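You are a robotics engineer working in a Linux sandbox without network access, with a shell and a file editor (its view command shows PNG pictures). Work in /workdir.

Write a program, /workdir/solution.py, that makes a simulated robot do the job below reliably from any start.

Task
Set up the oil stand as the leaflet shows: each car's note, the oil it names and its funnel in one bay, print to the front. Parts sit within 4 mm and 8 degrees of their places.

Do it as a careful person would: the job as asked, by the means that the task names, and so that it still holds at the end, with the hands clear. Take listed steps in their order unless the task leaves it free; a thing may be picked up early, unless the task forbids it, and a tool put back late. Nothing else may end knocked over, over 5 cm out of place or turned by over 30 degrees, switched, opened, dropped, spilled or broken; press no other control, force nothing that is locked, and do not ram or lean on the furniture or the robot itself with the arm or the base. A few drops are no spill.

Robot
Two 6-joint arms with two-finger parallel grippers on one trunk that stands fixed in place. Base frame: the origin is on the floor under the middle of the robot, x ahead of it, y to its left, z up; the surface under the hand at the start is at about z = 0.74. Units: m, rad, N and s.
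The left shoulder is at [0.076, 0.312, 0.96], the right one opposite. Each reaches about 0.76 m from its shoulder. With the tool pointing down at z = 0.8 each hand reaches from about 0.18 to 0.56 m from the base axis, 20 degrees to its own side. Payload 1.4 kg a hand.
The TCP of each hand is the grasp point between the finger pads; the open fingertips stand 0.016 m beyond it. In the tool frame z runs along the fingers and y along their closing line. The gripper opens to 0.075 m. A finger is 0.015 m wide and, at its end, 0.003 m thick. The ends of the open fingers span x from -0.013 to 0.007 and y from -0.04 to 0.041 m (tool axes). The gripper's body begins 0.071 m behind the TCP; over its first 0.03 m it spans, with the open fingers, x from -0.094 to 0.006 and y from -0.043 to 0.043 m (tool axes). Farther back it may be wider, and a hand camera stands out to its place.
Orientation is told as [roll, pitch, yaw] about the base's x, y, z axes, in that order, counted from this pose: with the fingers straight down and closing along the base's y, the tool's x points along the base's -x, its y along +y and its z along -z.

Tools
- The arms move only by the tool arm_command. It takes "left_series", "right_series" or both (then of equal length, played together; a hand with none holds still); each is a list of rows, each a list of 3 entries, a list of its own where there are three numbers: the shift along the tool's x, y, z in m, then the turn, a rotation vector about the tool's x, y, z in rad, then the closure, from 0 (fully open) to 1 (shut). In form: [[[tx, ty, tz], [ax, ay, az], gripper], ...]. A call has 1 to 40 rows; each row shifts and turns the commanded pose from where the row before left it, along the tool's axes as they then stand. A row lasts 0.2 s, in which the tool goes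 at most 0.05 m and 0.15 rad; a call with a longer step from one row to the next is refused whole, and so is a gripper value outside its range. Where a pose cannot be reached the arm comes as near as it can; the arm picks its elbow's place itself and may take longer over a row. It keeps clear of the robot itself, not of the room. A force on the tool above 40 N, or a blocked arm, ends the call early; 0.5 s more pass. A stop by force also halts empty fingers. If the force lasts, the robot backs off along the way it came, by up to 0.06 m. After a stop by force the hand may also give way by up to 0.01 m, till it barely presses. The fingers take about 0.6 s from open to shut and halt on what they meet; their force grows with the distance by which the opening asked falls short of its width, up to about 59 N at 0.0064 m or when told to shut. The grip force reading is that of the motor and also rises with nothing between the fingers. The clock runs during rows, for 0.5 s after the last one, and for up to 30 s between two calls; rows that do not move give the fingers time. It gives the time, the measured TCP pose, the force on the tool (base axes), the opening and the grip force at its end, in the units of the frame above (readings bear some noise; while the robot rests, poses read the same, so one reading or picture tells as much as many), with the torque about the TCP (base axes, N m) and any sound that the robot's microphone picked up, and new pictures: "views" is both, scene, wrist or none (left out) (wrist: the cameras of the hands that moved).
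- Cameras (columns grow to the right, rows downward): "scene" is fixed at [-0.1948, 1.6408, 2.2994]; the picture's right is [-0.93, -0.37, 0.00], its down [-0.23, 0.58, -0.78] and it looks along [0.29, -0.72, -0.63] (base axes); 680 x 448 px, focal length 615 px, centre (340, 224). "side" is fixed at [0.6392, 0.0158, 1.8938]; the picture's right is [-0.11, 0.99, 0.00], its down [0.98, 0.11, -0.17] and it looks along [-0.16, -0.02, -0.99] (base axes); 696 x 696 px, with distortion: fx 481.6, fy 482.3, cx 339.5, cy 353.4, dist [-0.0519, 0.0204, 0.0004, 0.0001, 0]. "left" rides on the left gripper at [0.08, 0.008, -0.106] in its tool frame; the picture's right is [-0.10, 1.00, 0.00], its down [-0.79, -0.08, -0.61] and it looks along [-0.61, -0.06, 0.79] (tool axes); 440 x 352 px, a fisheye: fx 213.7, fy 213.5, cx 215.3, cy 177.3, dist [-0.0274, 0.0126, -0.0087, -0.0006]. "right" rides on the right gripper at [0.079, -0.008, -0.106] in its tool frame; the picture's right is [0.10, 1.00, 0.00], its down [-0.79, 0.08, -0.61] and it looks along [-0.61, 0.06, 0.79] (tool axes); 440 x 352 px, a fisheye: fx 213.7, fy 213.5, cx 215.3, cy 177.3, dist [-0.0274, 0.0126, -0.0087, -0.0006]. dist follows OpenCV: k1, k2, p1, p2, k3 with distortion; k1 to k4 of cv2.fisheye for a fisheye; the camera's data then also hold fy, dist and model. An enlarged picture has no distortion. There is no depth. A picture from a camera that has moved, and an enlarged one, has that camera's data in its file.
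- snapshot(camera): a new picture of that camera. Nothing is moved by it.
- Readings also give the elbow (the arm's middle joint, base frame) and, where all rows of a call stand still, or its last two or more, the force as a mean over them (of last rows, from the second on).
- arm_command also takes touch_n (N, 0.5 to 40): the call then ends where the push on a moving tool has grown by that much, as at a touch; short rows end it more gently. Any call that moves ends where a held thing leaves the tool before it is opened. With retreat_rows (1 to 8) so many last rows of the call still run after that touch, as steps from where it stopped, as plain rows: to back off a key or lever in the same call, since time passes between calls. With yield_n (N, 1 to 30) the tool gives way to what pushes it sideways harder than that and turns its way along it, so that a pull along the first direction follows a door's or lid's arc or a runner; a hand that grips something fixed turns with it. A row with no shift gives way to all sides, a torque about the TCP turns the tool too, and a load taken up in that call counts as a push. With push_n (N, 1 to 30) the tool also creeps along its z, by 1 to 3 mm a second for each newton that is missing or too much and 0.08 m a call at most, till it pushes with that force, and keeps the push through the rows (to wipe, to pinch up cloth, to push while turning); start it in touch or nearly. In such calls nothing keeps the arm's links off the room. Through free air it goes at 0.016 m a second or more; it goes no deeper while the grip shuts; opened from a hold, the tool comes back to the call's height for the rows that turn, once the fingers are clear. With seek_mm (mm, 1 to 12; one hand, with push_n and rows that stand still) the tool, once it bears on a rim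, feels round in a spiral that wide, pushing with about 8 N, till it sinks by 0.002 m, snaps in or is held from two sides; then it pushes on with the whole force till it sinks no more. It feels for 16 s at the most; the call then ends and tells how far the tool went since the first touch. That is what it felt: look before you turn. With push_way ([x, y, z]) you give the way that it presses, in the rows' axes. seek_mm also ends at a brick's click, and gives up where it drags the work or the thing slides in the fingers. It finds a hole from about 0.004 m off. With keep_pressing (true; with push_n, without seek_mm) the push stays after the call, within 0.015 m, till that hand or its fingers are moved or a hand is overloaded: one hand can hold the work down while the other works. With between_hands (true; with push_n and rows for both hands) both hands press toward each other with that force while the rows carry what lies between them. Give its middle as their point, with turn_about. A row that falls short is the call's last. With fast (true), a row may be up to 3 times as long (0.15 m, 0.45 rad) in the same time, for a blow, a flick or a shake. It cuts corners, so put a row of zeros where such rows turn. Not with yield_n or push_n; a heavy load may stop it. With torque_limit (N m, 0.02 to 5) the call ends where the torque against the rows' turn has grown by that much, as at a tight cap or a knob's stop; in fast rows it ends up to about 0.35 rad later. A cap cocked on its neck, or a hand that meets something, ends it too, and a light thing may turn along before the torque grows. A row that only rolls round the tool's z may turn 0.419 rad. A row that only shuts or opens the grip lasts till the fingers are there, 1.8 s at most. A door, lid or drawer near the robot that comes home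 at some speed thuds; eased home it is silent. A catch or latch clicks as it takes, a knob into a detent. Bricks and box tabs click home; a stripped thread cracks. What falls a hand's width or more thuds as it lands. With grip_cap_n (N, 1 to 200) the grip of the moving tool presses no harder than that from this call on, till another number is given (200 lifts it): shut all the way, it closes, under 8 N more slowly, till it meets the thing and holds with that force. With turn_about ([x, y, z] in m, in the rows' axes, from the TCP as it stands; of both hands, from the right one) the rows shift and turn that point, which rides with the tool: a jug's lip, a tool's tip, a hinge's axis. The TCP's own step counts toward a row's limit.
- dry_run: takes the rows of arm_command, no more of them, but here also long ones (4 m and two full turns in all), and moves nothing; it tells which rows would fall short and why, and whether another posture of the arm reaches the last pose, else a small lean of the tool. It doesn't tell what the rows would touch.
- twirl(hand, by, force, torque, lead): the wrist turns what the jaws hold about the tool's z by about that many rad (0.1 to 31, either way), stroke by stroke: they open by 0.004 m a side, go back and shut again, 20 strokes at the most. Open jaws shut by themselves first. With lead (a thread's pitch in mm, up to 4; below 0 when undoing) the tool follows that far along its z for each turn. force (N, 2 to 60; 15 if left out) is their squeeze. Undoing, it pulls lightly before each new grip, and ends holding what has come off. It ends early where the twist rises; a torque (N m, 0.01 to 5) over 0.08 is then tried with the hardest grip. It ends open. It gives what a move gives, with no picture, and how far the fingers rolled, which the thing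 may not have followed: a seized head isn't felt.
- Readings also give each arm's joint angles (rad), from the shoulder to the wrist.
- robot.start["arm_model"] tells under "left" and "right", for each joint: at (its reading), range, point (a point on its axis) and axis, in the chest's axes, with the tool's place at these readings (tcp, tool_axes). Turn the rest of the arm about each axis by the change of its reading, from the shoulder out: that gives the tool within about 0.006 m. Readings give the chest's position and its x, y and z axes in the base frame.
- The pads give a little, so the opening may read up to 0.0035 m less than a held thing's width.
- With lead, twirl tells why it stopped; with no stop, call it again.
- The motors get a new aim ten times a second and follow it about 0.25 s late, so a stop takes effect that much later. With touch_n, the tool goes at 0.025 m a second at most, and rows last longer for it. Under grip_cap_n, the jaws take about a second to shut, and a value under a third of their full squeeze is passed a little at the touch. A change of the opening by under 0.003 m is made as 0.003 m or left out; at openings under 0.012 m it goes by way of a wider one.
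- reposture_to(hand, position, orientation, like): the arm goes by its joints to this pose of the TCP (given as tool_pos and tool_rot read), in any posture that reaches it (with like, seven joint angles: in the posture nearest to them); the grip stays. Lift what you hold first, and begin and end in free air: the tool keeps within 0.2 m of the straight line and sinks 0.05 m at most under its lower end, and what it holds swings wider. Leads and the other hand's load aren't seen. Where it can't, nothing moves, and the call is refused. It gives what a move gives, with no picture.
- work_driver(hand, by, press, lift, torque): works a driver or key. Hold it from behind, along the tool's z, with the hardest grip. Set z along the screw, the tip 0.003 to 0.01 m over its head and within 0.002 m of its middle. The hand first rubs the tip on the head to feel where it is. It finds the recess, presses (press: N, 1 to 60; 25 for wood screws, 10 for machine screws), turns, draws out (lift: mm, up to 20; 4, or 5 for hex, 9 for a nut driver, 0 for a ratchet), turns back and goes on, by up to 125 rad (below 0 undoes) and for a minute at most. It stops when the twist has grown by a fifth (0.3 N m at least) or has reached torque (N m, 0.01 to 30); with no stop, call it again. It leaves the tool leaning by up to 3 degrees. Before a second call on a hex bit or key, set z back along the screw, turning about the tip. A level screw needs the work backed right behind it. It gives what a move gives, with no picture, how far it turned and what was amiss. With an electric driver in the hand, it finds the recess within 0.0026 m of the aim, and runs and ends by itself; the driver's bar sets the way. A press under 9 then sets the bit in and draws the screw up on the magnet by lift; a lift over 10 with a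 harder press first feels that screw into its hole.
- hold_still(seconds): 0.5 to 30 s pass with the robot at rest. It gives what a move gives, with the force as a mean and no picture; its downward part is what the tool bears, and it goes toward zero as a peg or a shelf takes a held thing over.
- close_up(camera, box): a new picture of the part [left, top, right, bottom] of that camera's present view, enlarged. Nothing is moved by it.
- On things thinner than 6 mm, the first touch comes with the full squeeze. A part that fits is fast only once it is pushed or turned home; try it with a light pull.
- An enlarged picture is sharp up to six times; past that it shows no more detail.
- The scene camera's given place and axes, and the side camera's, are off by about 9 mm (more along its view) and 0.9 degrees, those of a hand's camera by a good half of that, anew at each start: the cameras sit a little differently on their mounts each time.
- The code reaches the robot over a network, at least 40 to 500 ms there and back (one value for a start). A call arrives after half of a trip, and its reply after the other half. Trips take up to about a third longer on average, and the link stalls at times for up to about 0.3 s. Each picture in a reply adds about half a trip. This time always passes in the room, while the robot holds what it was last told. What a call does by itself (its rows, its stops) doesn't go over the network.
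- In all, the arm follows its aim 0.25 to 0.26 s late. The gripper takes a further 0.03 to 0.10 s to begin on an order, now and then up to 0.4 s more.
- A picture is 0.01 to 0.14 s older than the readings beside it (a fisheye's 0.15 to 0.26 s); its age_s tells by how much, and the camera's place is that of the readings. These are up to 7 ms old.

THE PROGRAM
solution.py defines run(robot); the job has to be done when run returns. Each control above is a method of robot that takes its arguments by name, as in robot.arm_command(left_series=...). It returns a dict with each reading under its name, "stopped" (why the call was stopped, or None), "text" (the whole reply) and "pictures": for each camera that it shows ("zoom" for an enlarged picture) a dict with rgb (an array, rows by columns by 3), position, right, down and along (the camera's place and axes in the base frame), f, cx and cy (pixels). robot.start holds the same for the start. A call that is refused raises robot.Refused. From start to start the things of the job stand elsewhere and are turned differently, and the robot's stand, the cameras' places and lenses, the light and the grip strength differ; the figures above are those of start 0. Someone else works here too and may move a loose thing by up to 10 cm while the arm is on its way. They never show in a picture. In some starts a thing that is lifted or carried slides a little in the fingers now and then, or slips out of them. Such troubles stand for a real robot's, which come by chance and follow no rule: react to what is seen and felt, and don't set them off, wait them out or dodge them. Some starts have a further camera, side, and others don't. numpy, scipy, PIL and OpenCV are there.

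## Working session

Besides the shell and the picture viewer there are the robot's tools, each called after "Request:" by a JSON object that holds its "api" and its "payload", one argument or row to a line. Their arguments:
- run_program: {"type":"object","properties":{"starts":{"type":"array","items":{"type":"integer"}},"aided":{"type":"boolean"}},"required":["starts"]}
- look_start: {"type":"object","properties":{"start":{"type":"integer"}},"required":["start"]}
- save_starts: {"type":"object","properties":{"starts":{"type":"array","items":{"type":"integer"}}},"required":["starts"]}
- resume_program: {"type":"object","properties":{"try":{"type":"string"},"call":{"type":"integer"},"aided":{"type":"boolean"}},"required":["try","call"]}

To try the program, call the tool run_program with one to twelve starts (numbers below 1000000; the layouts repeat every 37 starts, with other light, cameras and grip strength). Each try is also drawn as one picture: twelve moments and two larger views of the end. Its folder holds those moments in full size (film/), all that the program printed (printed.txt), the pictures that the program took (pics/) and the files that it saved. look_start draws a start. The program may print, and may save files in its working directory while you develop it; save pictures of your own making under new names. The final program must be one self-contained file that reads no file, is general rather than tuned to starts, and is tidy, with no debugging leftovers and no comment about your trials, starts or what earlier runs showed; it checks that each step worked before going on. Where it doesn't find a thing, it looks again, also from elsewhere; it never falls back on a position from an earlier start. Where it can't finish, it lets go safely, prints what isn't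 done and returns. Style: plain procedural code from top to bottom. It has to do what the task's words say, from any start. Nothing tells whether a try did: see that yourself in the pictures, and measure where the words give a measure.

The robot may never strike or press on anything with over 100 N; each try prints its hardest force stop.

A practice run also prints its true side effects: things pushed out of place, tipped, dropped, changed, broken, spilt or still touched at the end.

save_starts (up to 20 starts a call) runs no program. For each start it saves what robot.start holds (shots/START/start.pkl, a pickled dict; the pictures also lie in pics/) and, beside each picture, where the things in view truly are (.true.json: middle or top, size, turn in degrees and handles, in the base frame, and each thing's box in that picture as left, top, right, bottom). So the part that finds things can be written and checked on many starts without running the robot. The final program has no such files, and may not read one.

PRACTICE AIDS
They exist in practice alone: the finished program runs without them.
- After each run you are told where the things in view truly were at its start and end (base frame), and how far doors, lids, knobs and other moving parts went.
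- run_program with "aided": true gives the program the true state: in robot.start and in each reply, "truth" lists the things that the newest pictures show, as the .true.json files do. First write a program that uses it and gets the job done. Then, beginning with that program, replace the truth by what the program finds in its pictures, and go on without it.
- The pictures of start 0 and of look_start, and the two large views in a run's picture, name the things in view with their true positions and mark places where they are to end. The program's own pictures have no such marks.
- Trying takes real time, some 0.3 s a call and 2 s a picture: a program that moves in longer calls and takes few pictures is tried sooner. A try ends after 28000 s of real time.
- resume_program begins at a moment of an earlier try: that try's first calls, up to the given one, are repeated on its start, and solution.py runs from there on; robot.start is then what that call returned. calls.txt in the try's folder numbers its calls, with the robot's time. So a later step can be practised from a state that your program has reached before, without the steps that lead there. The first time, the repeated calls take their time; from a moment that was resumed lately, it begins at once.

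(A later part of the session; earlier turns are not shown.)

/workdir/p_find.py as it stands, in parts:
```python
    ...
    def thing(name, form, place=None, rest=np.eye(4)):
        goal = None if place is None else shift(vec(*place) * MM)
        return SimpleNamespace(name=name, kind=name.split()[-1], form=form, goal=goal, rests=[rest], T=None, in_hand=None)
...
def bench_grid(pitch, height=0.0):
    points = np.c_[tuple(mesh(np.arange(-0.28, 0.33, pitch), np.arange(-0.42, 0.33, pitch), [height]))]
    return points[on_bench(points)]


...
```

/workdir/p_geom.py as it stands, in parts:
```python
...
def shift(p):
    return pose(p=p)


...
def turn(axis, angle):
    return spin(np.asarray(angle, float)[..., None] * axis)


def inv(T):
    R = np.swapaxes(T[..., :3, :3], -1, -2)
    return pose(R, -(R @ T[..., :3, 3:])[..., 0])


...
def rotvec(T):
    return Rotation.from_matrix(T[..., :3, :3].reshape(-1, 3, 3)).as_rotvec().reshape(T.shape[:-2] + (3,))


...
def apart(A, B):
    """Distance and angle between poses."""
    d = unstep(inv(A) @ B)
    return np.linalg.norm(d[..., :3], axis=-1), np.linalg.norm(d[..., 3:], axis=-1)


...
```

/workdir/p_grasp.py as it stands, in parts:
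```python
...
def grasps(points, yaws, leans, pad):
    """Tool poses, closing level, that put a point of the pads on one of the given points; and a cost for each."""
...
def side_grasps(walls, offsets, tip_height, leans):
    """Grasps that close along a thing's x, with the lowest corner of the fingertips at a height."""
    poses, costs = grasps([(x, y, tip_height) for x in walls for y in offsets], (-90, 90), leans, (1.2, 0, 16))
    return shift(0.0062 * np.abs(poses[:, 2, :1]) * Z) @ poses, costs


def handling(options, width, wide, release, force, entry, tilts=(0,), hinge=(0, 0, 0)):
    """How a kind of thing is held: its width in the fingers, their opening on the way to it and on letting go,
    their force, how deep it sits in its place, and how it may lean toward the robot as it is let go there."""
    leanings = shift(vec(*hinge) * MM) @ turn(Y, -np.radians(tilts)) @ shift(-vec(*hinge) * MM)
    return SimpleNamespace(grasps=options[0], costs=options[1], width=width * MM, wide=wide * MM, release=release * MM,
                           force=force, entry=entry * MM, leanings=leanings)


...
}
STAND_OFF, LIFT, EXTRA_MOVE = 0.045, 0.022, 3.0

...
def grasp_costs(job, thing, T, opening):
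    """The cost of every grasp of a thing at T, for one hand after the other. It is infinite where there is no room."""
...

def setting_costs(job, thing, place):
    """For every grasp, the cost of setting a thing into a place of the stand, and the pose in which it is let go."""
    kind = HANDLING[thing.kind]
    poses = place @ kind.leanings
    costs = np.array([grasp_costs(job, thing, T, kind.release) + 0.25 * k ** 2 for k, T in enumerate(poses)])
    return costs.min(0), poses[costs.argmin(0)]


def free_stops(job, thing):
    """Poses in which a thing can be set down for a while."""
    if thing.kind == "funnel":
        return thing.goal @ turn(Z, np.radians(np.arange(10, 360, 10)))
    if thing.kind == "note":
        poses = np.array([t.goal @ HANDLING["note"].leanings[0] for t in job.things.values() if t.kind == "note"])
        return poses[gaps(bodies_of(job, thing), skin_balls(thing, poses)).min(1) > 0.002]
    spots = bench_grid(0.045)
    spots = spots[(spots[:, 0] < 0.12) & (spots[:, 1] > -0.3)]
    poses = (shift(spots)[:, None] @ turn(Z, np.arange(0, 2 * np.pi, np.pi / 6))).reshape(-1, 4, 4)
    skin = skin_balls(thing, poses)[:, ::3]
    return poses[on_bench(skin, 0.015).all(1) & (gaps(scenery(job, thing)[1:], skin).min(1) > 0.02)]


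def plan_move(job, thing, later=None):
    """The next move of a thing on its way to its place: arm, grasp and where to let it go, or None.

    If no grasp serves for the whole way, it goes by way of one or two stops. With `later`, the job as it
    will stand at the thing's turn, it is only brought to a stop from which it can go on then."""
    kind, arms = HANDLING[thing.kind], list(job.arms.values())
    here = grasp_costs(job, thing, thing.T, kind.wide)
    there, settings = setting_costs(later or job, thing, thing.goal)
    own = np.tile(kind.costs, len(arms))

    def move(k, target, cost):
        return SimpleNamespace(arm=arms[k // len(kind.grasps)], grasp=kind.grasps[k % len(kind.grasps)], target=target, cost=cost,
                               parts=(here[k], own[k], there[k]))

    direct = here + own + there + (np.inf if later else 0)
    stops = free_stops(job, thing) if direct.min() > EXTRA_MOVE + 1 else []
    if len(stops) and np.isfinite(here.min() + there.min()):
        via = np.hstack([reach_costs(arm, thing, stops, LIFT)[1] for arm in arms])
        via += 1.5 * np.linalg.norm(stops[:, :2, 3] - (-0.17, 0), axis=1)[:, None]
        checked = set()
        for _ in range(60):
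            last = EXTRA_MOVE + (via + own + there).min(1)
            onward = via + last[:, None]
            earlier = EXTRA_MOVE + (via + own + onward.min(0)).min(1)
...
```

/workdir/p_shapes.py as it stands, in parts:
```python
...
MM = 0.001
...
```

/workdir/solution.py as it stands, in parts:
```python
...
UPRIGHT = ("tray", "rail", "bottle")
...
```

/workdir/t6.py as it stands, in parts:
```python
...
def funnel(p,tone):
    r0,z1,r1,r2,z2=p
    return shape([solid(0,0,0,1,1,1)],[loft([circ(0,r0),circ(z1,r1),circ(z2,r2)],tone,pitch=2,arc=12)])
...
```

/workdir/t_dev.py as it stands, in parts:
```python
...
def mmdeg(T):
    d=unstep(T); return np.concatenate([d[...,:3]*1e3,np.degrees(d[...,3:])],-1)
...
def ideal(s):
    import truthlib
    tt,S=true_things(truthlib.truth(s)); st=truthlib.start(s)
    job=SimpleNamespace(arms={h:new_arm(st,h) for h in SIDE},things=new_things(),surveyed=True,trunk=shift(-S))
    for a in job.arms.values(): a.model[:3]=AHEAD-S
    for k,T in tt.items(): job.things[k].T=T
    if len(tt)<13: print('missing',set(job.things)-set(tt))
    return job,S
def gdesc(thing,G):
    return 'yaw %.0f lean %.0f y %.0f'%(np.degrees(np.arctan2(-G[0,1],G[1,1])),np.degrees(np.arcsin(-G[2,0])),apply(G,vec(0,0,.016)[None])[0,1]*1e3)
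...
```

```bash
cd /workdir && python - <<'E'
import re
s=open('p_grasp.py').read()
a=s.index('def handling('); b=s.index('STAND_OFF, LIFT')
s=s[:a]+'''def leanings(hinge, *degrees):
    """Ways to let a thing go leaning toward the robot, about an edge at x = hinge; and a cost for each."""
    return shift(hinge * MM * X) @ turn(Y, -np.radians(degrees)) @ shift(-hinge * MM * X), 0.25 * np.arange(len(degrees)) ** 2


def handling(options, width, wide, release, force, entry, settings):
    """How a kind of thing is held: its width in the fingers, their opening on the way to it and on letting go,
    their force, how deep it sits in its place, and the poses in which it may be let go there."""
    return SimpleNamespace(grasps=options[0], costs=options[1], width=width * MM, wide=wide * MM, release=release * MM,
                           force=force, entry=entry * MM, settings=settings)


ROLLS = np.radians(np.arange(-165, 181, 15))
HANDLING = {
    "tray": handling(side_grasps((-23.8, 23.8), range(-40, 41, 10), 9, range(-30, 46, 5)), 1.5, 16, 5, 40, 18, leanings(-24.5, 0, 3, 6)),
    "rail": handling(side_grasps((0,), range(-60, 61, 10), 2.5, range(-30, 51, 5)), 40, 54, 50, 50, 17, leanings(-7, 0, 4, 8, 12)),
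    "funnel": handling(grasps([(0, 0, 140.5)], range(0, 360, 10), range(-60, 76, 5), (-2, 0, 4)), 56, 73, 66, 15, 88,
                       (turn(Z, ROLLS), 0.6 * np.abs(ROLLS))),
    "bottle": handling(grasps([(0, 0, 137)], range(0, 360, 10), range(-16, 81, 8), (-0.5, 0, 7)), 30, 52, 42, 45, 18, leanings(0, 0)),
    "note": handling(side_grasps((0,), (0, -10, 10), 36, range(-30, 51, 5)), 2, 18, 8, 30, 11, leanings(0, 6.5)),
}
'''+s[b:]
a=s.index('def setting_costs('); b=s.index('    spots = bench_grid(0.045)')
s=s[:a]+'''def setting_costs(job, thing):
    """For every grasp, the cost of setting a thing into its place, and the pose in which it is let go."""
    kind = HANDLING[thing.kind]
    poses = thing.goal @ kind.settings[0]
    costs = np.array([grasp_costs(job, thing, T, kind.release) for T in poses]) + kind.settings[1][:, None]
    return costs.min(0), poses[costs.argmin(0)]


def free_stops(job, thing):
    """Poses in which a thing can be set down on the bench for a while."""
'''+s[b:]
s=s.replace("setting_costs(later or job, thing, thing.goal)","setting_costs(later or job, thing)")
s=s.replace("if direct.min() > EXTRA_MOVE + 1 else []","if direct.min() > EXTRA_MOVE + 1 and thing.kind in UPRIGHT else []")
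s+='''

def plan_twist(job, funnel):
    """The move that turns a funnel in its hole, as far toward its proper turn as one grasp allows, or None."""
    kind, arms = HANDLING["funnel"], list(job.arms.values())
    angle = rotvec(inv(funnel.T) @ funnel.goal)[2]
    angles = np.linspace(0, angle, 2 + int(abs(angle) / 0.25))
    costs = np.maximum.accumulate([grasp_costs(job, funnel, funnel.T @ turn(Z, a), kind.wide) for a in angles])
    costs = (costs + np.tile(kind.costs, len(arms)) + 3 * np.sqrt(np.abs(angle - angles))[:, None])[1:]
    i, k = np.unravel_index(costs.argmin(), costs.shape)
    if np.isfinite(costs[i, k]):
        return SimpleNamespace(arm=arms[k // len(kind.grasps)], grasp=kind.grasps[k % len(kind.grasps)],
                               target=funnel.T @ turn(Z, angles[i + 1]), cost=costs[i,k], parts=())


def foresee(job, thing):
    """The job as it will stand when it is this thing's turn."""
    turn_of = list(job.things).index
    things = {name: SimpleNamespace(**{**vars(t), "T": t.goal}) if turn_of(name) < turn_of(thing.name) else t for name, t in job.things.items()}
    return SimpleNamespace(**{**vars(job), "things": things})
'''
open('p_grasp.py','w').write(s)
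E
cat > t3.py <<'E'
names=sys.argv[1].split(',')
def show(s,t,m,tag=''):
    if m is None: print('%2d %-13s %s NONE'%(s,t.name,tag)); return
    print('%2d %-13s %s cost %.1f'%(s,t.name,tag,m.cost),np.array(m.parts).round(1),m.arm.hand[0],gdesc(t,m.grasp),'from',mmdeg(t.T)[[0,1,5]].round(),'to',mmdeg(m.target)[[0,1,5]].round(),'%.1fs'%(time.time()-t0))
for s in map(int,sys.argv[2:]) if len(sys.argv)>2 else range(37):
    job,S=ideal(s)
    for t in job.things.values():
        if t.goal is None: continue
        if t.name=='orange funnel' and 'bottle' in names:
            for b in job.things.values():
                if b.kind=='bottle' and b.goal is not None:
                    t0=time.time(); later=foresee(job,b); c=grasp_costs(later,b,b.T,.052).min(); c0=grasp_costs(job,b,b.T,.052).min()
                    if c>c0+0.5 and c>1.2:
                        m=plan_move(job,b,later); show(s,b,m,'early(%.1f %.1f)'%(c0,c))
                        if m: b.T=m.target
        if t.kind in names:
            for n in range(5):
                t0=time.time()
                far,ang=apart(t.T,t.goal)
                if far<.005 and ang<.05: break
                m=plan_twist(job,t) if far<.005 else plan_move(job,t); show(s,t,m)
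                if m is None: break
                t.T=m.target
        t.T=t.goal
E
(./mk t3.py funnel 0 1 2 3 10 23 > v/o1.txt &  ./mk t3.py bottle  0 1 2 3 4 5 6 7 8 9 10 11 12 > v/o2.txt; wait); cat v/o1.txt v/o2.txt
```

```text
 0 orange funnel  NONE
 0 blue funnel    NONE
 0 green funnel   cost 3.4 [1.7 0.4 1.3] r yaw -110 lean -60 y 11 from [ -85. -163.  137.] to [ 50. -78.  15.] 2.9s
 0 green funnel   cost 0.4 [] r yaw 30 lean 45 y 4 from [ 50. -78.  15.] to [ 50. -78.   0.] 0.3s
 1 orange funnel  cost 2.3 [1.2 0.7 0.4] r yaw 80 lean 75 y 11 from [  10. -163.  137.] to [ 50.  78. -30.] 4.0s
 1 orange funnel  cost 0.2 [] l yaw -10 lean 30 y -1 from [ 50.  78. -30.] to [50. 78. -0.] 0.6s
 1 blue funnel    cost 1.0 [0.5 0.4 0.1] r yaw 90 lean 55 y 9 from [  95. -163.  137.] to [50.  0.  0.] 4.8s
 1 green funnel   cost 1.7 [0.5 0.4 0.7] r yaw -110 lean -60 y 11 from [ -86. -163.  137.] to [ 50. -78.  30.] 4.4s
 1 green funnel   cost 0.3 [] r yaw 30 lean 35 y 3 from [ 50. -78.  30.] to [ 50. -78.   0.] 0.8s
 2 orange funnel  cost 2.6 [1.5 0.7 0.4] r yaw 80 lean 75 y 11 from [   9. -163.  137.] to [ 50.  78. -30.] 2.6s
 2 orange funnel  cost 0.2 [] l yaw -10 lean 35 y -1 from [ 50.  78. -30.] to [50. 78. -0.] 0.6s
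 2 blue funnel    cost 1.9 [0.6 0.7 0.6] r yaw 100 lean 75 y 11 from [  94. -163.  137.] to [ 50.   0. -45.] 2.5s
 2 blue funnel    cost 0.4 [] r yaw 70 lean 50 y 7 from [ 50.   0. -45.] to [50.  0.  0.] 0.4s
 2 green funnel   cost 2.7 [0.7 0.4 1.5] r yaw -110 lean -60 y 11 from [ -86. -163.  137.] to [ 50. -78.  15.] 2.6s
 2 green funnel   cost 0.3 [] r yaw 30 lean 35 y 3 from [ 50. -78.  15.] to [ 50. -78.   0.] 0.4s
 3 orange funnel  cost 2.4 [1.3 0.7 0.4] r yaw 80 lean 75 y 11 from [  10. -163.  137.] to [ 50.  78. -30.] 4.3s
 3 orange funnel  cost 0.2 [] l yaw -10 lean 30 y -1 from [ 50.  78. -30.] to [50. 78. -0.] 0.8s
 3 blue funnel    cost 1.1 [0.5 0.3 0.3] r yaw 90 lean 50 y 8 from [  95. -163.  137.] to [ 50.   0. -15.] 4.5s
 3 blue funnel    cost 0.3 [] l yaw -50 lean 35 y -4 from [ 50.   0. -15.] to [50.  0.  0.] 0.6s
 3 green funnel   cost 2.0 [0.5 0.4 1.1] r yaw -110 lean -60 y 11 from [ -86. -163.  137.] to [ 50. -78.  30.] 3.5s
 3 green funnel   cost 0.3 [] r yaw 30 lean 40 y 3 from [ 50. -78.  30.] to [ 50. -78.   0.] 0.4s
10 orange funnel  NONE
10 blue funnel    NONE
10 green funnel   cost 3.5 [2.1 0.4 1. ] r yaw -100 lean -60 y 11 from [ -85. -163.  137.] to [ 50. -78.   0.] 1.7s
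23 orange funnel  NONE
23 blue funnel    NONE
23 green funnel   NONE
 0 grey bottle   early(0.3 inf) cost 3.9 [0.3 0.4 inf] r yaw 130 lean 56 y 6 from [ 136.  -28. -128.] to [-145.  -15.  -60.] 2.4s
 0 grey bottle    cost 0.2 [0.  0.1 0. ] l yaw -10 lean 32 y -1 from [-145.  -15.  -60.] to [-10.  78.   0.] 0.3s
 0 blue bottle    cost 3.4 [0.  0.1 inf] l yaw 180 lean 32 y 0 from [  73.  225. -162.] to [-190.  -15.   90.] 3.9s
 0 blue bottle    cost 0.2 [0.  0.1 0.1] r yaw 10 lean 32 y 1 from [-190.  -15.   90.] to [-10.   0.   0.] 0.4s
 0 green bottle   cost 1.0 [0.1 0.8 0.1] r yaw 70 lean 80 y 8 from [ 279. -304.  -75.] to [-10. -78.   0.] 0.1s
 1 grey bottle    cost 3.1 [1.  0.1 2.1] l yaw 70 lean 24 y 3 from [ 118.  -12. -100.] to [-10.  78.   0.] 0.4s
 1 blue bottle    cost 0.2 [0.  0.1 0.1] l yaw -0 lean 24 y 0 from [127. 150. -30.] to [-10.   0.   0.] 0.4s
 1 green bottle   cost 0.2 [0.  0.1 0. ] r yaw -0 lean 32 y 0 from [ 184. -297.   14.] to [-10. -78.   0.] 0.3s
 2 blue bottle   early(0.0 2.9) cost 3.5 [0.1 0.2 0. ] l yaw -20 lean 40 y -2 from [123.  10.  -9.] to [-190.  -15.  -60.] 3.9s
 2 grey bottle    cost 0.7 [0.1 0.5 0.1] r yaw -20 lean 64 y -3 from [ 127. -103.  102.] to [-10.  78.   0.] 0.3s
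 2 blue bottle    cost 0.2 [0.  0.1 0. ] l yaw -10 lean 32 y -1 from [-190.  -15.  -60.] to [-10.   0.   0.] 0.6s
 2 green bottle   cost 0.5 [0.1 0.4 0.1] r yaw -30 lean 56 y -4 from [ 220. -282.   68.] to [-10. -78.   0.] 0.3s
 3 grey bottle    cost 3.4 [0.1 0.1 inf] l yaw 140 lean 24 y 2 from [110. 151. 170.] to [-190.  -15. -120.] 3.6s
 3 grey bottle    cost 0.2 [0.1 0.1 0.1] l yaw -0 lean 24 y 0 from [-190.  -15. -120.] to [-10.  78.   0.] 0.6s
 3 blue bottle    cost 0.3 [0.  0.1 0.2] l yaw 40 lean 32 y 3 from [ 96. 277. -78.] to [-10.   0.   0.] 0.4s
 3 green bottle   cost 4.0 [0.7 0.1 inf] l yaw 150 lean 24 y 2 from [ 119.  -45. -150.] to [-190.  -15.  120.] 3.4s
 3 green bottle   cost 0.2 [0.  0.1 0. ] r yaw -0 lean 32 y 0 from [-190.  -15.  120.] to [-10. -78.   0.] 0.6s
 4 green bottle  early(0.0 2.0) cost 3.5 [0.  0.2 0.9] r yaw 80 lean 40 y 5 from [120. -31. -62.] to [-190.  -15.   30.] 3.1s
 4 grey bottle    cost 0.5 [0.1 0.4 0.1] r yaw -10 lean 56 y -1 from [-148.  228.  127.] to [-10.  78.   0.] 0.3s
 4 blue bottle    cost 0.3 [0.  0.2 0.1] l yaw 20 lean 40 y 2 from [104. 258. -59.] to [-10.   0.   0.] 0.2s
 4 green bottle   cost 0.2 [0.  0.1 0.1] r yaw -0 lean 24 y 0 from [-190.  -15.   30.] to [-10. -78.   0.] 0.4s
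 5 grey bottle    cost 0.6 [0.1 0.1 0.3] l yaw -60 lean 32 y -4 from [-141.  218.  134.] to [-10.  78.   0.] 0.5s
 5 blue bottle    cost 0.7 [0.5 0.1 0. ] l yaw -0 lean 32 y 0 from [115. 121.  16.] to [-10.   0.   0.] 0.3s
 5 green bottle   cost 3.7 [0.  0.4 inf] r yaw 150 lean 56 y 4 from [ 236. -339. -159.] to [-190.  -15.  -60.] 3.0s
 5 green bottle   cost 0.2 [0.  0.1 0. ] l yaw -10 lean 32 y -1 from [-190.  -15.  -60.] to [-10. -78.   0.] 0.4s
 6 grey bottle   early(0.1 inf) cost 3.6 [0.1 0.3 0. ] l yaw -50 lean 48 y -5 from [133.  30.  43.] to [-190.  -15.  -30.] 1.9s
 6 grey bottle    cost 0.2 [0.  0.1 0.1] l yaw -0 lean 24 y 0 from [-190.  -15.  -30.] to [-10.  78.   0.] 0.3s
 6 blue bottle    cost 3.5 [0.  0.2 inf] l yaw -120 lean 40 y -5 from [123. 205. 126.] to [-190.  -15.   30.] 2.3s
 6 blue bottle    cost 0.2 [0.  0.1 0.1] l yaw -20 lean 32 y -1 from [-190.  -15.   30.] to [-10.   0.   0.] 0.4s
 6 green bottle   cost 0.5 [0.1 0.4 0.1] r yaw -30 lean 56 y -4 from [ 205. -329.   41.] to [-10. -78.   0.] 0.2s
 7 grey bottle    cost 1.9 [1.1 0.5 0.3] l yaw 40 lean 64 y 5 from [ 125.   58. -134.] to [-10.  78.   0.] 0.3s
 7 blue bottle    cost 0.6 [0.2 0.  0.3] l yaw -150 lean -16 y 1 from [-143.  215. -159.] to [-10.   0.   0.] 0.5s
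 7 green bottle   cost 0.4 [0.1 0.1 0.1] r yaw 40 lean 32 y 3 from [158. -80.  -3.] to [-10. -78.   0.] 0.4s
 8 grey bottle    cost 0.4 [0.  0.2 0.1] l yaw 40 lean 40 y 3 from [109. 217. -98.] to [-10.  78.   0.] 0.4s
 8 blue bottle    cost 1.1 [0.9 0.1 0.2] r yaw -10 lean 24 y -1 from [113. -52.  15.] to [-10.   0.   0.] 0.4s
 8 green bottle   cost 3.4 [0.  0.1 inf] r yaw -170 lean 24 y -1 from [ 142. -364.  149.] to [-190.  -15.  -90.] 3.3s
 8 green bottle   cost 0.2 [0.  0.1 0.1] l yaw -10 lean 32 y -1 from [-190.  -15.  -90.] to [-10. -78.   0.] 0.6s
 9 green bottle  early(0.0 inf) cost 3.6 [0.  0.3 inf] l yaw 60 lean 48 y 6 from [122.  27. -79.] to [-145.  -15.  -30.] 2.3s
 9 grey bottle    cost 0.2 [0.  0.1 0. ] l yaw -10 lean 32 y -1 from [ 78. 224.  39.] to [-10.  78.   0.] 0.2s
 9 blue bottle    cost 0.2 [0.  0.1 0. ] l yaw -10 lean 32 y -1 from [-124.  172.  -19.] to [-10.   0.   0.] 0.2s
 9 green bottle   cost 0.2 [0.  0.1 0.1] r yaw 20 lean 32 y 1 from [-145.  -15.  -30.] to [-10. -78.   0.] 0.3s
10 grey bottle    cost 0.3 [0.  0.2 0. ] l yaw -30 lean 40 y -3 from [ 98. 196.  33.] to [-10.  78.   0.] 0.2s
10 blue bottle    cost 0.4 [0.  0.3 0. ] l yaw -30 lean 48 y -3 from [135. 301.  44.] to [-10.   0.   0.] 0.2s
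10 green bottle   cost 0.6 [0.  0.5 0. ] r yaw 60 lean 64 y 7 from [ 225. -286.  -69.] to [-10. -78.   0.] 0.2s
11 grey bottle    cost 0.2 [0.1 0.1 0. ] l yaw -20 lean 32 y -1 from [ 90. 163.  -5.] to [-10.  78.   0.] 0.2s
11 blue bottle    cost 0.2 [0.1 0.1 0.1] l yaw -20 lean 32 y -1 from [-165.  192.   79.] to [-10.   0.   0.] 0.3s
11 green bottle   cost 4.3 [0.1 0.8 inf] r yaw -160 lean 80 y -3 from [ 275. -311.  161.] to [-145.  -15. -120.] 2.4s
11 green bottle   cost 0.4 [0.1 0.2 0.1] l yaw 10 lean 40 y 1 from [-145.  -15. -120.] to [-10. -78.   0.] 0.6s
12 blue bottle   early(0.0 1.5) cost 3.6 [0.  0.3 0. ] l yaw 10 lean 48 y 1 from [122.  77. -30.] to [-190.  -15.  -30.] 3.3s
12 grey bottle    cost 3.7 [0.  0.2 inf] l yaw -150 lean 40 y -3 from [102. 205. 166.] to [-190.   75.   60.] 3.1s
12 grey bottle    cost 0.3 [0.1 0.1 0.1] l yaw -30 lean 32 y -2 from [-190.   75.   60.] to [-10.  78.   0.] 0.5s
12 blue bottle    cost 0.2 [0.  0.1 0.1] l yaw -20 lean 32 y -1 from [-190.  -15.  -30.] to [-10.   0.   0.] 0.5s
12 green bottle   cost 4.0 [0.  0.6 inf] r yaw 120 lean 72 y 7 from [ 249. -274. -134.] to [-190.   30.  -30.] 3.9s
12 green bottle   cost 0.2 [0.  0.1 0. ] r yaw 20 lean 32 y 1 from [-190.   30.  -30.] to [-10. -78.   0.] 0.4s
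```

```bash
cd /workdir && cat > t4.py <<'E'
s=int(sys.argv[1]); job,S=ideal(s)
for t in job.things.values():
    if t.name==sys.argv[2]: break
    t.T=t.goal
K=HANDLING[t.kind]; n=len(K.costs)
def tab(c):
    c=c.reshape(2,36,-1)[1]
    print('     ',*['%3d'%l for l in range(-60,76,5)])
    for i,r in enumerate(c):
        if np.isfinite(r).any(): print('%4d '%(i*10),*[('%3.1f'%v if v<9 else '  .') for v in r])
tab(grasp_costs(job,t,t.T,K.wide)); tab(grasp_costs(job,t,t.goal,K.release))
E
./mk t4.py 0 "orange funnel"
```

```text
      -60 -55 -50 -45 -40 -35 -30 -25 -20 -15 -10  -5   0   5  10  15  20  25  30  35  40  45  50  55  60  65  70  75
 270  0.2 0.6   .   .   .   .   .   .   .   .   .   .   .   .   .   .   .   .   .   .   .   .   .   .   .   .   .   .
 280  0.2 0.7   .   .   .   .   .   .   .   .   .   .   .   .   .   .   .   .   .   .   .   .   .   .   .   .   .   .
 290  1.0 1.1   .   .   .   .   .   .   .   .   .   .   .   .   .   .   .   .   .   .   .   .   .   .   .   .   .   .
      -60 -55 -50 -45 -40 -35 -30 -25 -20 -15 -10  -5   0   5  10  15  20  25  30  35  40  45  50  55  60  65  70  75
   0    .   .   .   .   .   .   .   .   .   .   .   .   .   .   .   .   .   .   .   .   .   .   .   .   . 0.3 0.1 0.1
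  10    .   .   .   .   .   .   .   .   .   .   .   .   .   .   .   .   .   .   .   .   .   .   .   . 0.4 0.2 0.2 0.2
  20    .   .   .   .   .   .   .   .   .   .   .   .   .   .   .   .   .   .   .   .   .   .   .   . 0.4 0.4 0.5 0.5
  30    .   .   .   .   .   .   .   .   .   .   .   .   .   .   .   .   .   .   .   .   .   .   . 0.6 0.4 0.5 0.7 0.8
  40    .   .   .   .   .   .   .   .   .   .   .   .   .   .   .   .   .   .   .   .   .   .   . 0.6 0.4 0.5 0.6 0.7
  50    .   .   .   .   .   .   .   .   .   .   .   .   .   .   .   .   .   .   .   .   .   .   . 1.6 0.4 0.5 0.7 0.8
  60    .   .   .   .   .   .   .   .   .   .   .   .   .   .   .   .   .   .   .   .   .   .   .   . 0.4 0.4 0.4 0.5
  70    .   .   .   .   .   .   .   .   .   .   .   .   .   .   .   .   .   .   .   .   .   .   .   .   . 0.6 2.3   .
 350    .   .   .   .   .   .   .   .   .   .   .   .   .   .   .   .   .   .   .   .   .   .   .   .   .   . 1.3 0.2
```

```bash
cd /workdir && cat >> t4.py <<'E'
why(job,t,t.T,K.wide,lambda G,k: k//28 in (7,9,11,13) and k%28 in (23,25,27))
E
./mk t4.py 0 "orange funnel" | tail -12
```

```text
  60    .   .   .   .   .   .   .   .   .   .   .   .   .   .   .   .   .   .   .   .   .   .   .   . 0.4 0.4 0.4 0.5
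  70    .   .   .   .   .   .   .   .   .   .   .   .   .   .   .   .   .   .   .   .   .   .   .   .   . 0.6 2.3   .
 350    .   .   .   .   .   .   .   .   .   .   .   .   .   .   .   .   .   .   .   .   .   .   .   .   .   . 1.3 0.2
r yaw 90 lean 55 y 9 slack [0.41 0.25 0.36] [-13.  69.  53.  64.  25. -75.]  | 5.6 rig w0 [-30. -42. -21.   7.] | -26.1 rig w0 [-81. -50. -56.  17.]
r yaw 90 lean 65 y 10 slack [0.48 0.34 0.42] [-10.  64.  58.  61.  16. -79.]  | 7.9 rig w0 [-30. -42. -21.   7.] | -10.5 rig w0 [-52. -47. -43.  13.]
r yaw 90 lean 75 y 11 slack [0.52 0.39 0.46] [ -7.  61.  62.  58.   6. -83.]  | 11.2 rig w0 [-30. -42. -21.   7.] | -0.4 rig w0 [-52. -47. -43.  13.]
r yaw 110 lean 55 y 8 slack [0.83 0.87 0.83] [-14.  55.  82.  32.  30. -71.]  | -4.4 rig w1 [-25. -40. -13.   5.] | -43.1 rig w0 [-81. -50. -56.  17.]
r yaw 110 lean 65 y 9 slack [0.75 0.78 0.75] [-12.  50.  89.  26.  20. -75.]  | 3.6 bench w0 [ -4. -38.  15.   1.] | -27.5 rig w0 [-81. -50. -56.  17.]
r yaw 110 lean 75 y 10 slack [0.68 0.7  0.68] [ -8.  46.  94.  22.   9. -79.]  | 3.6 bench w0 [ -4. -38.  15.   1.] | -18.1 rig w0 [-52. -47. -43.  13.]
r yaw 130 lean 55 y 7 slack [0.88 0.87 0.88] [-16.  50. 101.   0.  36. -67.]  | -19.9 rig w1 [-30. -42. -21.   7.] | -37.5 rig w0 [-62. -50. -56.  17.]
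r yaw 130 lean 65 y 8 slack [0.8  0.85 0.8 ] [-13.  45. 109.  -8.  26. -72.]  | -10.6 rig w1 [-30. -42. -21.   7.] | -44.4 rig w0 [-81. -50. -56.  17.]
r yaw 130 lean 75 y 8 slack [0.73 0.75 0.73] [-10.  42. 115. -14.  14. -76.]  | -5.8 bench w0 [ -4. -38.  15.   1.] | -34.1 rig w0 [-81. -50. -56.  17.]
```

```bash
cd /workdir && sed -i 's/range(-60, 76, 5), (-2, 0, 4)/range(-75, 91, 5), (-2, 0, 4)/; s/np.arange(-165, 181, 15)/np.arange(-150, 181, 30)/' p_grasp.py && (./mk t3.py funnel 0 1 2 3 10 23 6 7 30 > v/o1.txt &  ./mk t3.py bottle  $(seq 13 36) > v/o2.txt; wait); cat v/o1.txt; grep -E "NONE|early|cost ([1-2]|[5-9]|4.[5-9])" v/o2.txt
```

```text
 0 orange funnel  cost 1.9 [0.3 1.  0.6] r yaw 90 lean 90 y 12 from [  10. -163.  137.] to [ 50.  78. -30.] 2.1s
 0 orange funnel  cost 0.3 [] l yaw -10 lean 45 y -1 from [ 50.  78. -30.] to [50. 78. -0.] 0.6s
 0 blue funnel    cost 2.7 [0.8 1.  0.9] r yaw 100 lean 90 y 12 from [  95. -163.  137.] to [ 50.   0. -60.] 1.8s
 0 blue funnel    cost 1.5 [] r yaw 70 lean 60 y 9 from [ 50.   0. -60.] to [50.  0.  0.] 0.9s
 0 green funnel   cost 1.6 [0.2 0.6 0.7] r yaw -90 lean -70 y 12 from [ -85. -163.  137.] to [ 50. -78.   0.] 2.1s
 1 orange funnel  cost 1.9 [0.7 0.8 0.4] r yaw 80 lean 80 y 11 from [  10. -163.  137.] to [ 50.  78. -30.] 2.9s
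 1 orange funnel  cost 0.2 [] l yaw -10 lean 30 y -1 from [ 50.  78. -30.] to [50. 78. -0.] 0.8s
 1 blue funnel    cost 1.0 [0.5 0.4 0.1] r yaw 90 lean 55 y 9 from [  95. -163.  137.] to [50.  0.  0.] 2.6s
 1 green funnel   cost 1.3 [0.2 0.5 0.7] r yaw -110 lean -65 y 11 from [ -86. -163.  137.] to [ 50. -78.  30.] 3.0s
 1 green funnel   cost 0.3 [] r yaw 30 lean 35 y 3 from [ 50. -78.  30.] to [ 50. -78.   0.] 1.1s
 2 orange funnel  cost 1.9 [0.2 1.  0.7] r yaw 90 lean 90 y 12 from [   9. -163.  137.] to [ 50.  78. -30.] 2.8s
 2 orange funnel  cost 0.2 [] l yaw -10 lean 35 y -1 from [ 50.  78. -30.] to [50. 78. -0.] 0.9s
 2 blue funnel    cost 1.9 [0.3 0.8 0.8] r yaw 100 lean 80 y 11 from [  94. -163.  137.] to [ 50.   0. -60.] 2.5s
 2 blue funnel    cost 1.0 [] r yaw 80 lean 50 y 8 from [ 50.   0. -60.] to [50.  0.  0.] 1.1s
 2 green funnel   cost 1.4 [0.2 0.6 0.6] r yaw -90 lean -70 y 12 from [ -86. -163.  137.] to [ 50. -78.   0.] 2.4s
 3 orange funnel  cost 2.0 [0.8 0.8 0.4] r yaw 80 lean 80 y 11 from [  10. -163.  137.] to [ 50.  78. -30.] 3.1s
 3 orange funnel  cost 0.2 [] l yaw -10 lean 30 y -1 from [ 50.  78. -30.] to [50. 78. -0.] 1.0s
 3 blue funnel    cost 1.2 [0.5 0.3 0.4] r yaw 90 lean 50 y 8 from [  95. -163.  137.] to [ 50.   0. -30.] 3.2s
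 3 blue funnel    cost 0.3 [] l yaw -30 lean 30 y -2 from [ 50.   0. -30.] to [50.  0. -0.] 1.0s
 3 green funnel   cost 1.9 [0.2 0.5 1.3] r yaw -110 lean -65 y 11 from [ -86. -163.  137.] to [ 50. -78.  30.] 3.2s
 3 green funnel   cost 0.3 [] r yaw 30 lean 40 y 3 from [ 50. -78.  30.] to [ 50. -78.   0.] 1.0s
10 orange funnel  cost 1.9 [0.3 1.  0.6] r yaw 90 lean 90 y 12 from [  10. -163.  137.] to [ 50.  78. -30.] 1.5s
10 orange funnel  cost 0.4 [] l yaw -10 lean 50 y -1 from [ 50.  78. -30.] to [50. 78. -0.] 0.4s
10 blue funnel    cost 3.2 [1.2 1.  1.1] r yaw 110 lean 90 y 11 from [  95. -163.  137.] to [ 50.   0. -60.] 1.1s
10 blue funnel    cost 1.4 [] r yaw 70 lean 55 y 8 from [ 50.   0. -60.] to [50.  0.  0.] 0.5s
10 green funnel   cost 2.4 [0.5 0.5 1.4] r yaw -100 lean -65 y 12 from [ -85. -163.  137.] to [ 50. -78.   0.] 1.3s
23 orange funnel  cost 1.9 [0.4 1.  0.5] r yaw 90 lean 90 y 12 from [  10. -163.  137.] to [ 50.  78. -30.] 1.3s
23 orange funnel  cost 0.3 [] l yaw -0 lean 40 y 0 from [ 50.  78. -30.] to [50. 78. -0.] 0.4s
23 blue funnel    cost 3.2 [1.3 1.  0.9] r yaw 110 lean 90 y 11 from [  95. -163.  137.] to [ 50.   0. -60.] 1.2s
23 blue funnel    cost 1.6 [] r yaw 70 lean 65 y 9 from [ 50.   0. -60.] to [50.  0.  0.] 0.6s
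23 green funnel   cost 3.0 [1.8 1.  0.2] r yaw 80 lean 90 y 12 from [ -85. -163.  137.] to [ 50. -78.   0.] 1.7s
 6 orange funnel  cost 1.9 [0.3 1.  0.6] r yaw 90 lean 90 y 12 from [  10. -163.  137.] to [ 50.  78. -30.] 1.7s
 6 orange funnel  cost 0.3 [] l yaw -10 lean 45 y -1 from [ 50.  78. -30.] to [50. 78. -0.] 0.5s
 6 blue funnel    cost 2.8 [1.1 0.9 0.8] r yaw 100 lean 85 y 12 from [  95. -163.  137.] to [ 50.   0. -60.] 2.0s
 6 blue funnel    cost 1.5 [] r yaw 70 lean 60 y 9 from [ 50.   0. -60.] to [50.  0.  0.] 0.9s
 6 green funnel   cost 3.0 [1.6 1.  0.4] r yaw 80 lean 90 y 12 from [ -85. -163.  137.] to [ 50. -78.   0.] 2.0s
 7 orange funnel  cost 1.9 [0.7 0.8 0.4] r yaw 80 lean 80 y 11 from [  10. -163.  137.] to [ 50.  78. -30.] 3.3s
 7 orange funnel  cost 0.2 [] l yaw -10 lean 35 y -1 from [ 50.  78. -30.] to [50. 78. -0.] 1.0s
 7 blue funnel    cost 1.1 [0.6 0.4 0.1] r yaw 90 lean 55 y 9 from [  95. -163.  137.] to [50.  0.  0.] 3.1s
 7 green funnel   cost 1.5 [0.2 0.6 0.7] r yaw -90 lean -70 y 12 from [ -86. -163.  137.] to [ 50. -78.   0.] 2.9s
30 orange funnel  cost 2.0 [0.4 1.  0.6] r yaw 90 lean 90 y 12 from [   9. -163.  137.] to [ 50.  78. -30.] 2.8s
30 orange funnel  cost 0.2 [] l yaw -10 lean 35 y -1 from [ 50.  78. -30.] to [50. 78. -0.] 1.0s
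30 blue funnel    cost 1.6 [0.8 0.4 0.4] r yaw 90 lean 55 y 9 from [  94. -163.  137.] to [ 50.   0. -30.] 2.5s
30 blue funnel    cost 0.5 [] l yaw -30 lean 35 y -3 from [ 50.   0. -30.] to [50.  0. -0.] 0.8s
30 green funnel   cost 1.8 [0.4 0.6 0.8] r yaw -80 lean -70 y 12 from [ -86. -163.  137.] to [ 50. -78.   0.] 2.9s
13 grey bottle    cost 1.1 [0.7 0.1 0.3] l yaw 50 lean 32 y 3 from [122.  -9. -70.] to [-10.  78.   0.] 0.4s
14 grey bottle   early(0.0 inf) cost 3.5 [0.  0.2 2.1] r yaw 90 lean 40 y 5 from [117. -29. -66.] to [-190.  -15.  -60.] 3.5s
15 grey bottle   early(0.0 2.4) cost 3.5 [0.  0.2 inf] l yaw -150 lean 40 y -3 from [114.   4. 156.] to [-190.  -15.   30.] 3.1s
15 green bottle   cost 4.5 [0.6 0.6 inf] r yaw -50 lean 72 y -6 from [118. -84. 138.] to [-145.   30.  120.] 5.2s
17 green bottle   cost 1.0 [0.2 0.3 0.6] r yaw -40 lean 48 y -4 from [ 200. -359.   95.] to [-10. -78.   0.] 0.4s
18 grey bottle   early(0.0 inf) cost 3.5 [0.  0.2 0.1] l yaw -40 lean 40 y -3 from [112.  87.  25.] to [-190.  -15.  -30.] 2.8s
18 blue bottle    cost 2.6 [2.  0.4 0.2] l yaw 40 lean 56 y 5 from [141. 203. -99.] to [-10.   0.   0.] 0.3s
18 green bottle   cost 2.1 [0.3 0.  1.7] r yaw 150 lean -16 y -1 from [-188. -305.  156.] to [-10. -78.   0.] 0.4s
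19 grey bottle    cost 1.9 [1.6 0.2 0.1] l yaw -20 lean 40 y -2 from [118. 102.  35.] to [-10.  78.   0.] 0.2s
19 green bottle   cost 1.9 [0.9 0.8 0.2] r yaw -20 lean 80 y -3 from [117. -83. 105.] to [-10. -78.   0.] 0.2s
20 blue bottle    cost 4.8 [1.2 0.3 inf] r yaw -90 lean 48 y -6 from [138. -22. 151.] to [-145.  -15.  120.] 5.6s
23 green bottle  early(0.1 1.4) cost 3.6 [0.1 0.3 0. ] l yaw -10 lean 48 y -1 from [142.  47.  11.] to [-190.  -15.  -60.] 2.5s
24 grey bottle    NONE
25 blue bottle    cost 1.8 [0.3 0.1 1.4] l yaw -80 lean 24 y -3 from [ 70. 191. 137.] to [-10.   0.   0.] 0.4s
26 blue bottle   early(0.0 2.7) cost 3.5 [0.1 0.2 inf] l yaw -160 lean 40 y -2 from [119.  15. 132.] to [-190.  -15.   60.] 3.1s
27 blue bottle    cost 2.0 [0.6 0.  1.4] l yaw -140 lean 8 y -0 from [ 88. 268. 166.] to [-10.   0.   0.] 0.5s
27 green bottle   cost 1.0 [0.5 0.  0.4] l yaw -20 lean 16 y -1 from [112.  36.  19.] to [-10. -78.   0.] 0.4s
29 blue bottle    cost 1.3 [0.8 0.2 0.3] l yaw 40 lean 40 y 3 from [ 133.   24. -122.] to [-10.   0.   0.] 0.4s
31 green bottle   cost 1.2 [0.9 0.1 0.2] l yaw -30 lean 24 y -2 from [112. -18.   9.] to [-10. -78.   0.] 0.3s
32 blue bottle   early(0.1 inf) cost 3.7 [0.1 0.3 0. ] l yaw 10 lean 48 y 1 from [135.  12. -26.] to [-190.  -15.  -30.] 3.4s
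34 grey bottle    cost 2.0 [1.8 0.2 0. ] l yaw -0 lean 40 y 0 from [119.  12. -84.] to [-10.  78.   0.] 0.3s
```

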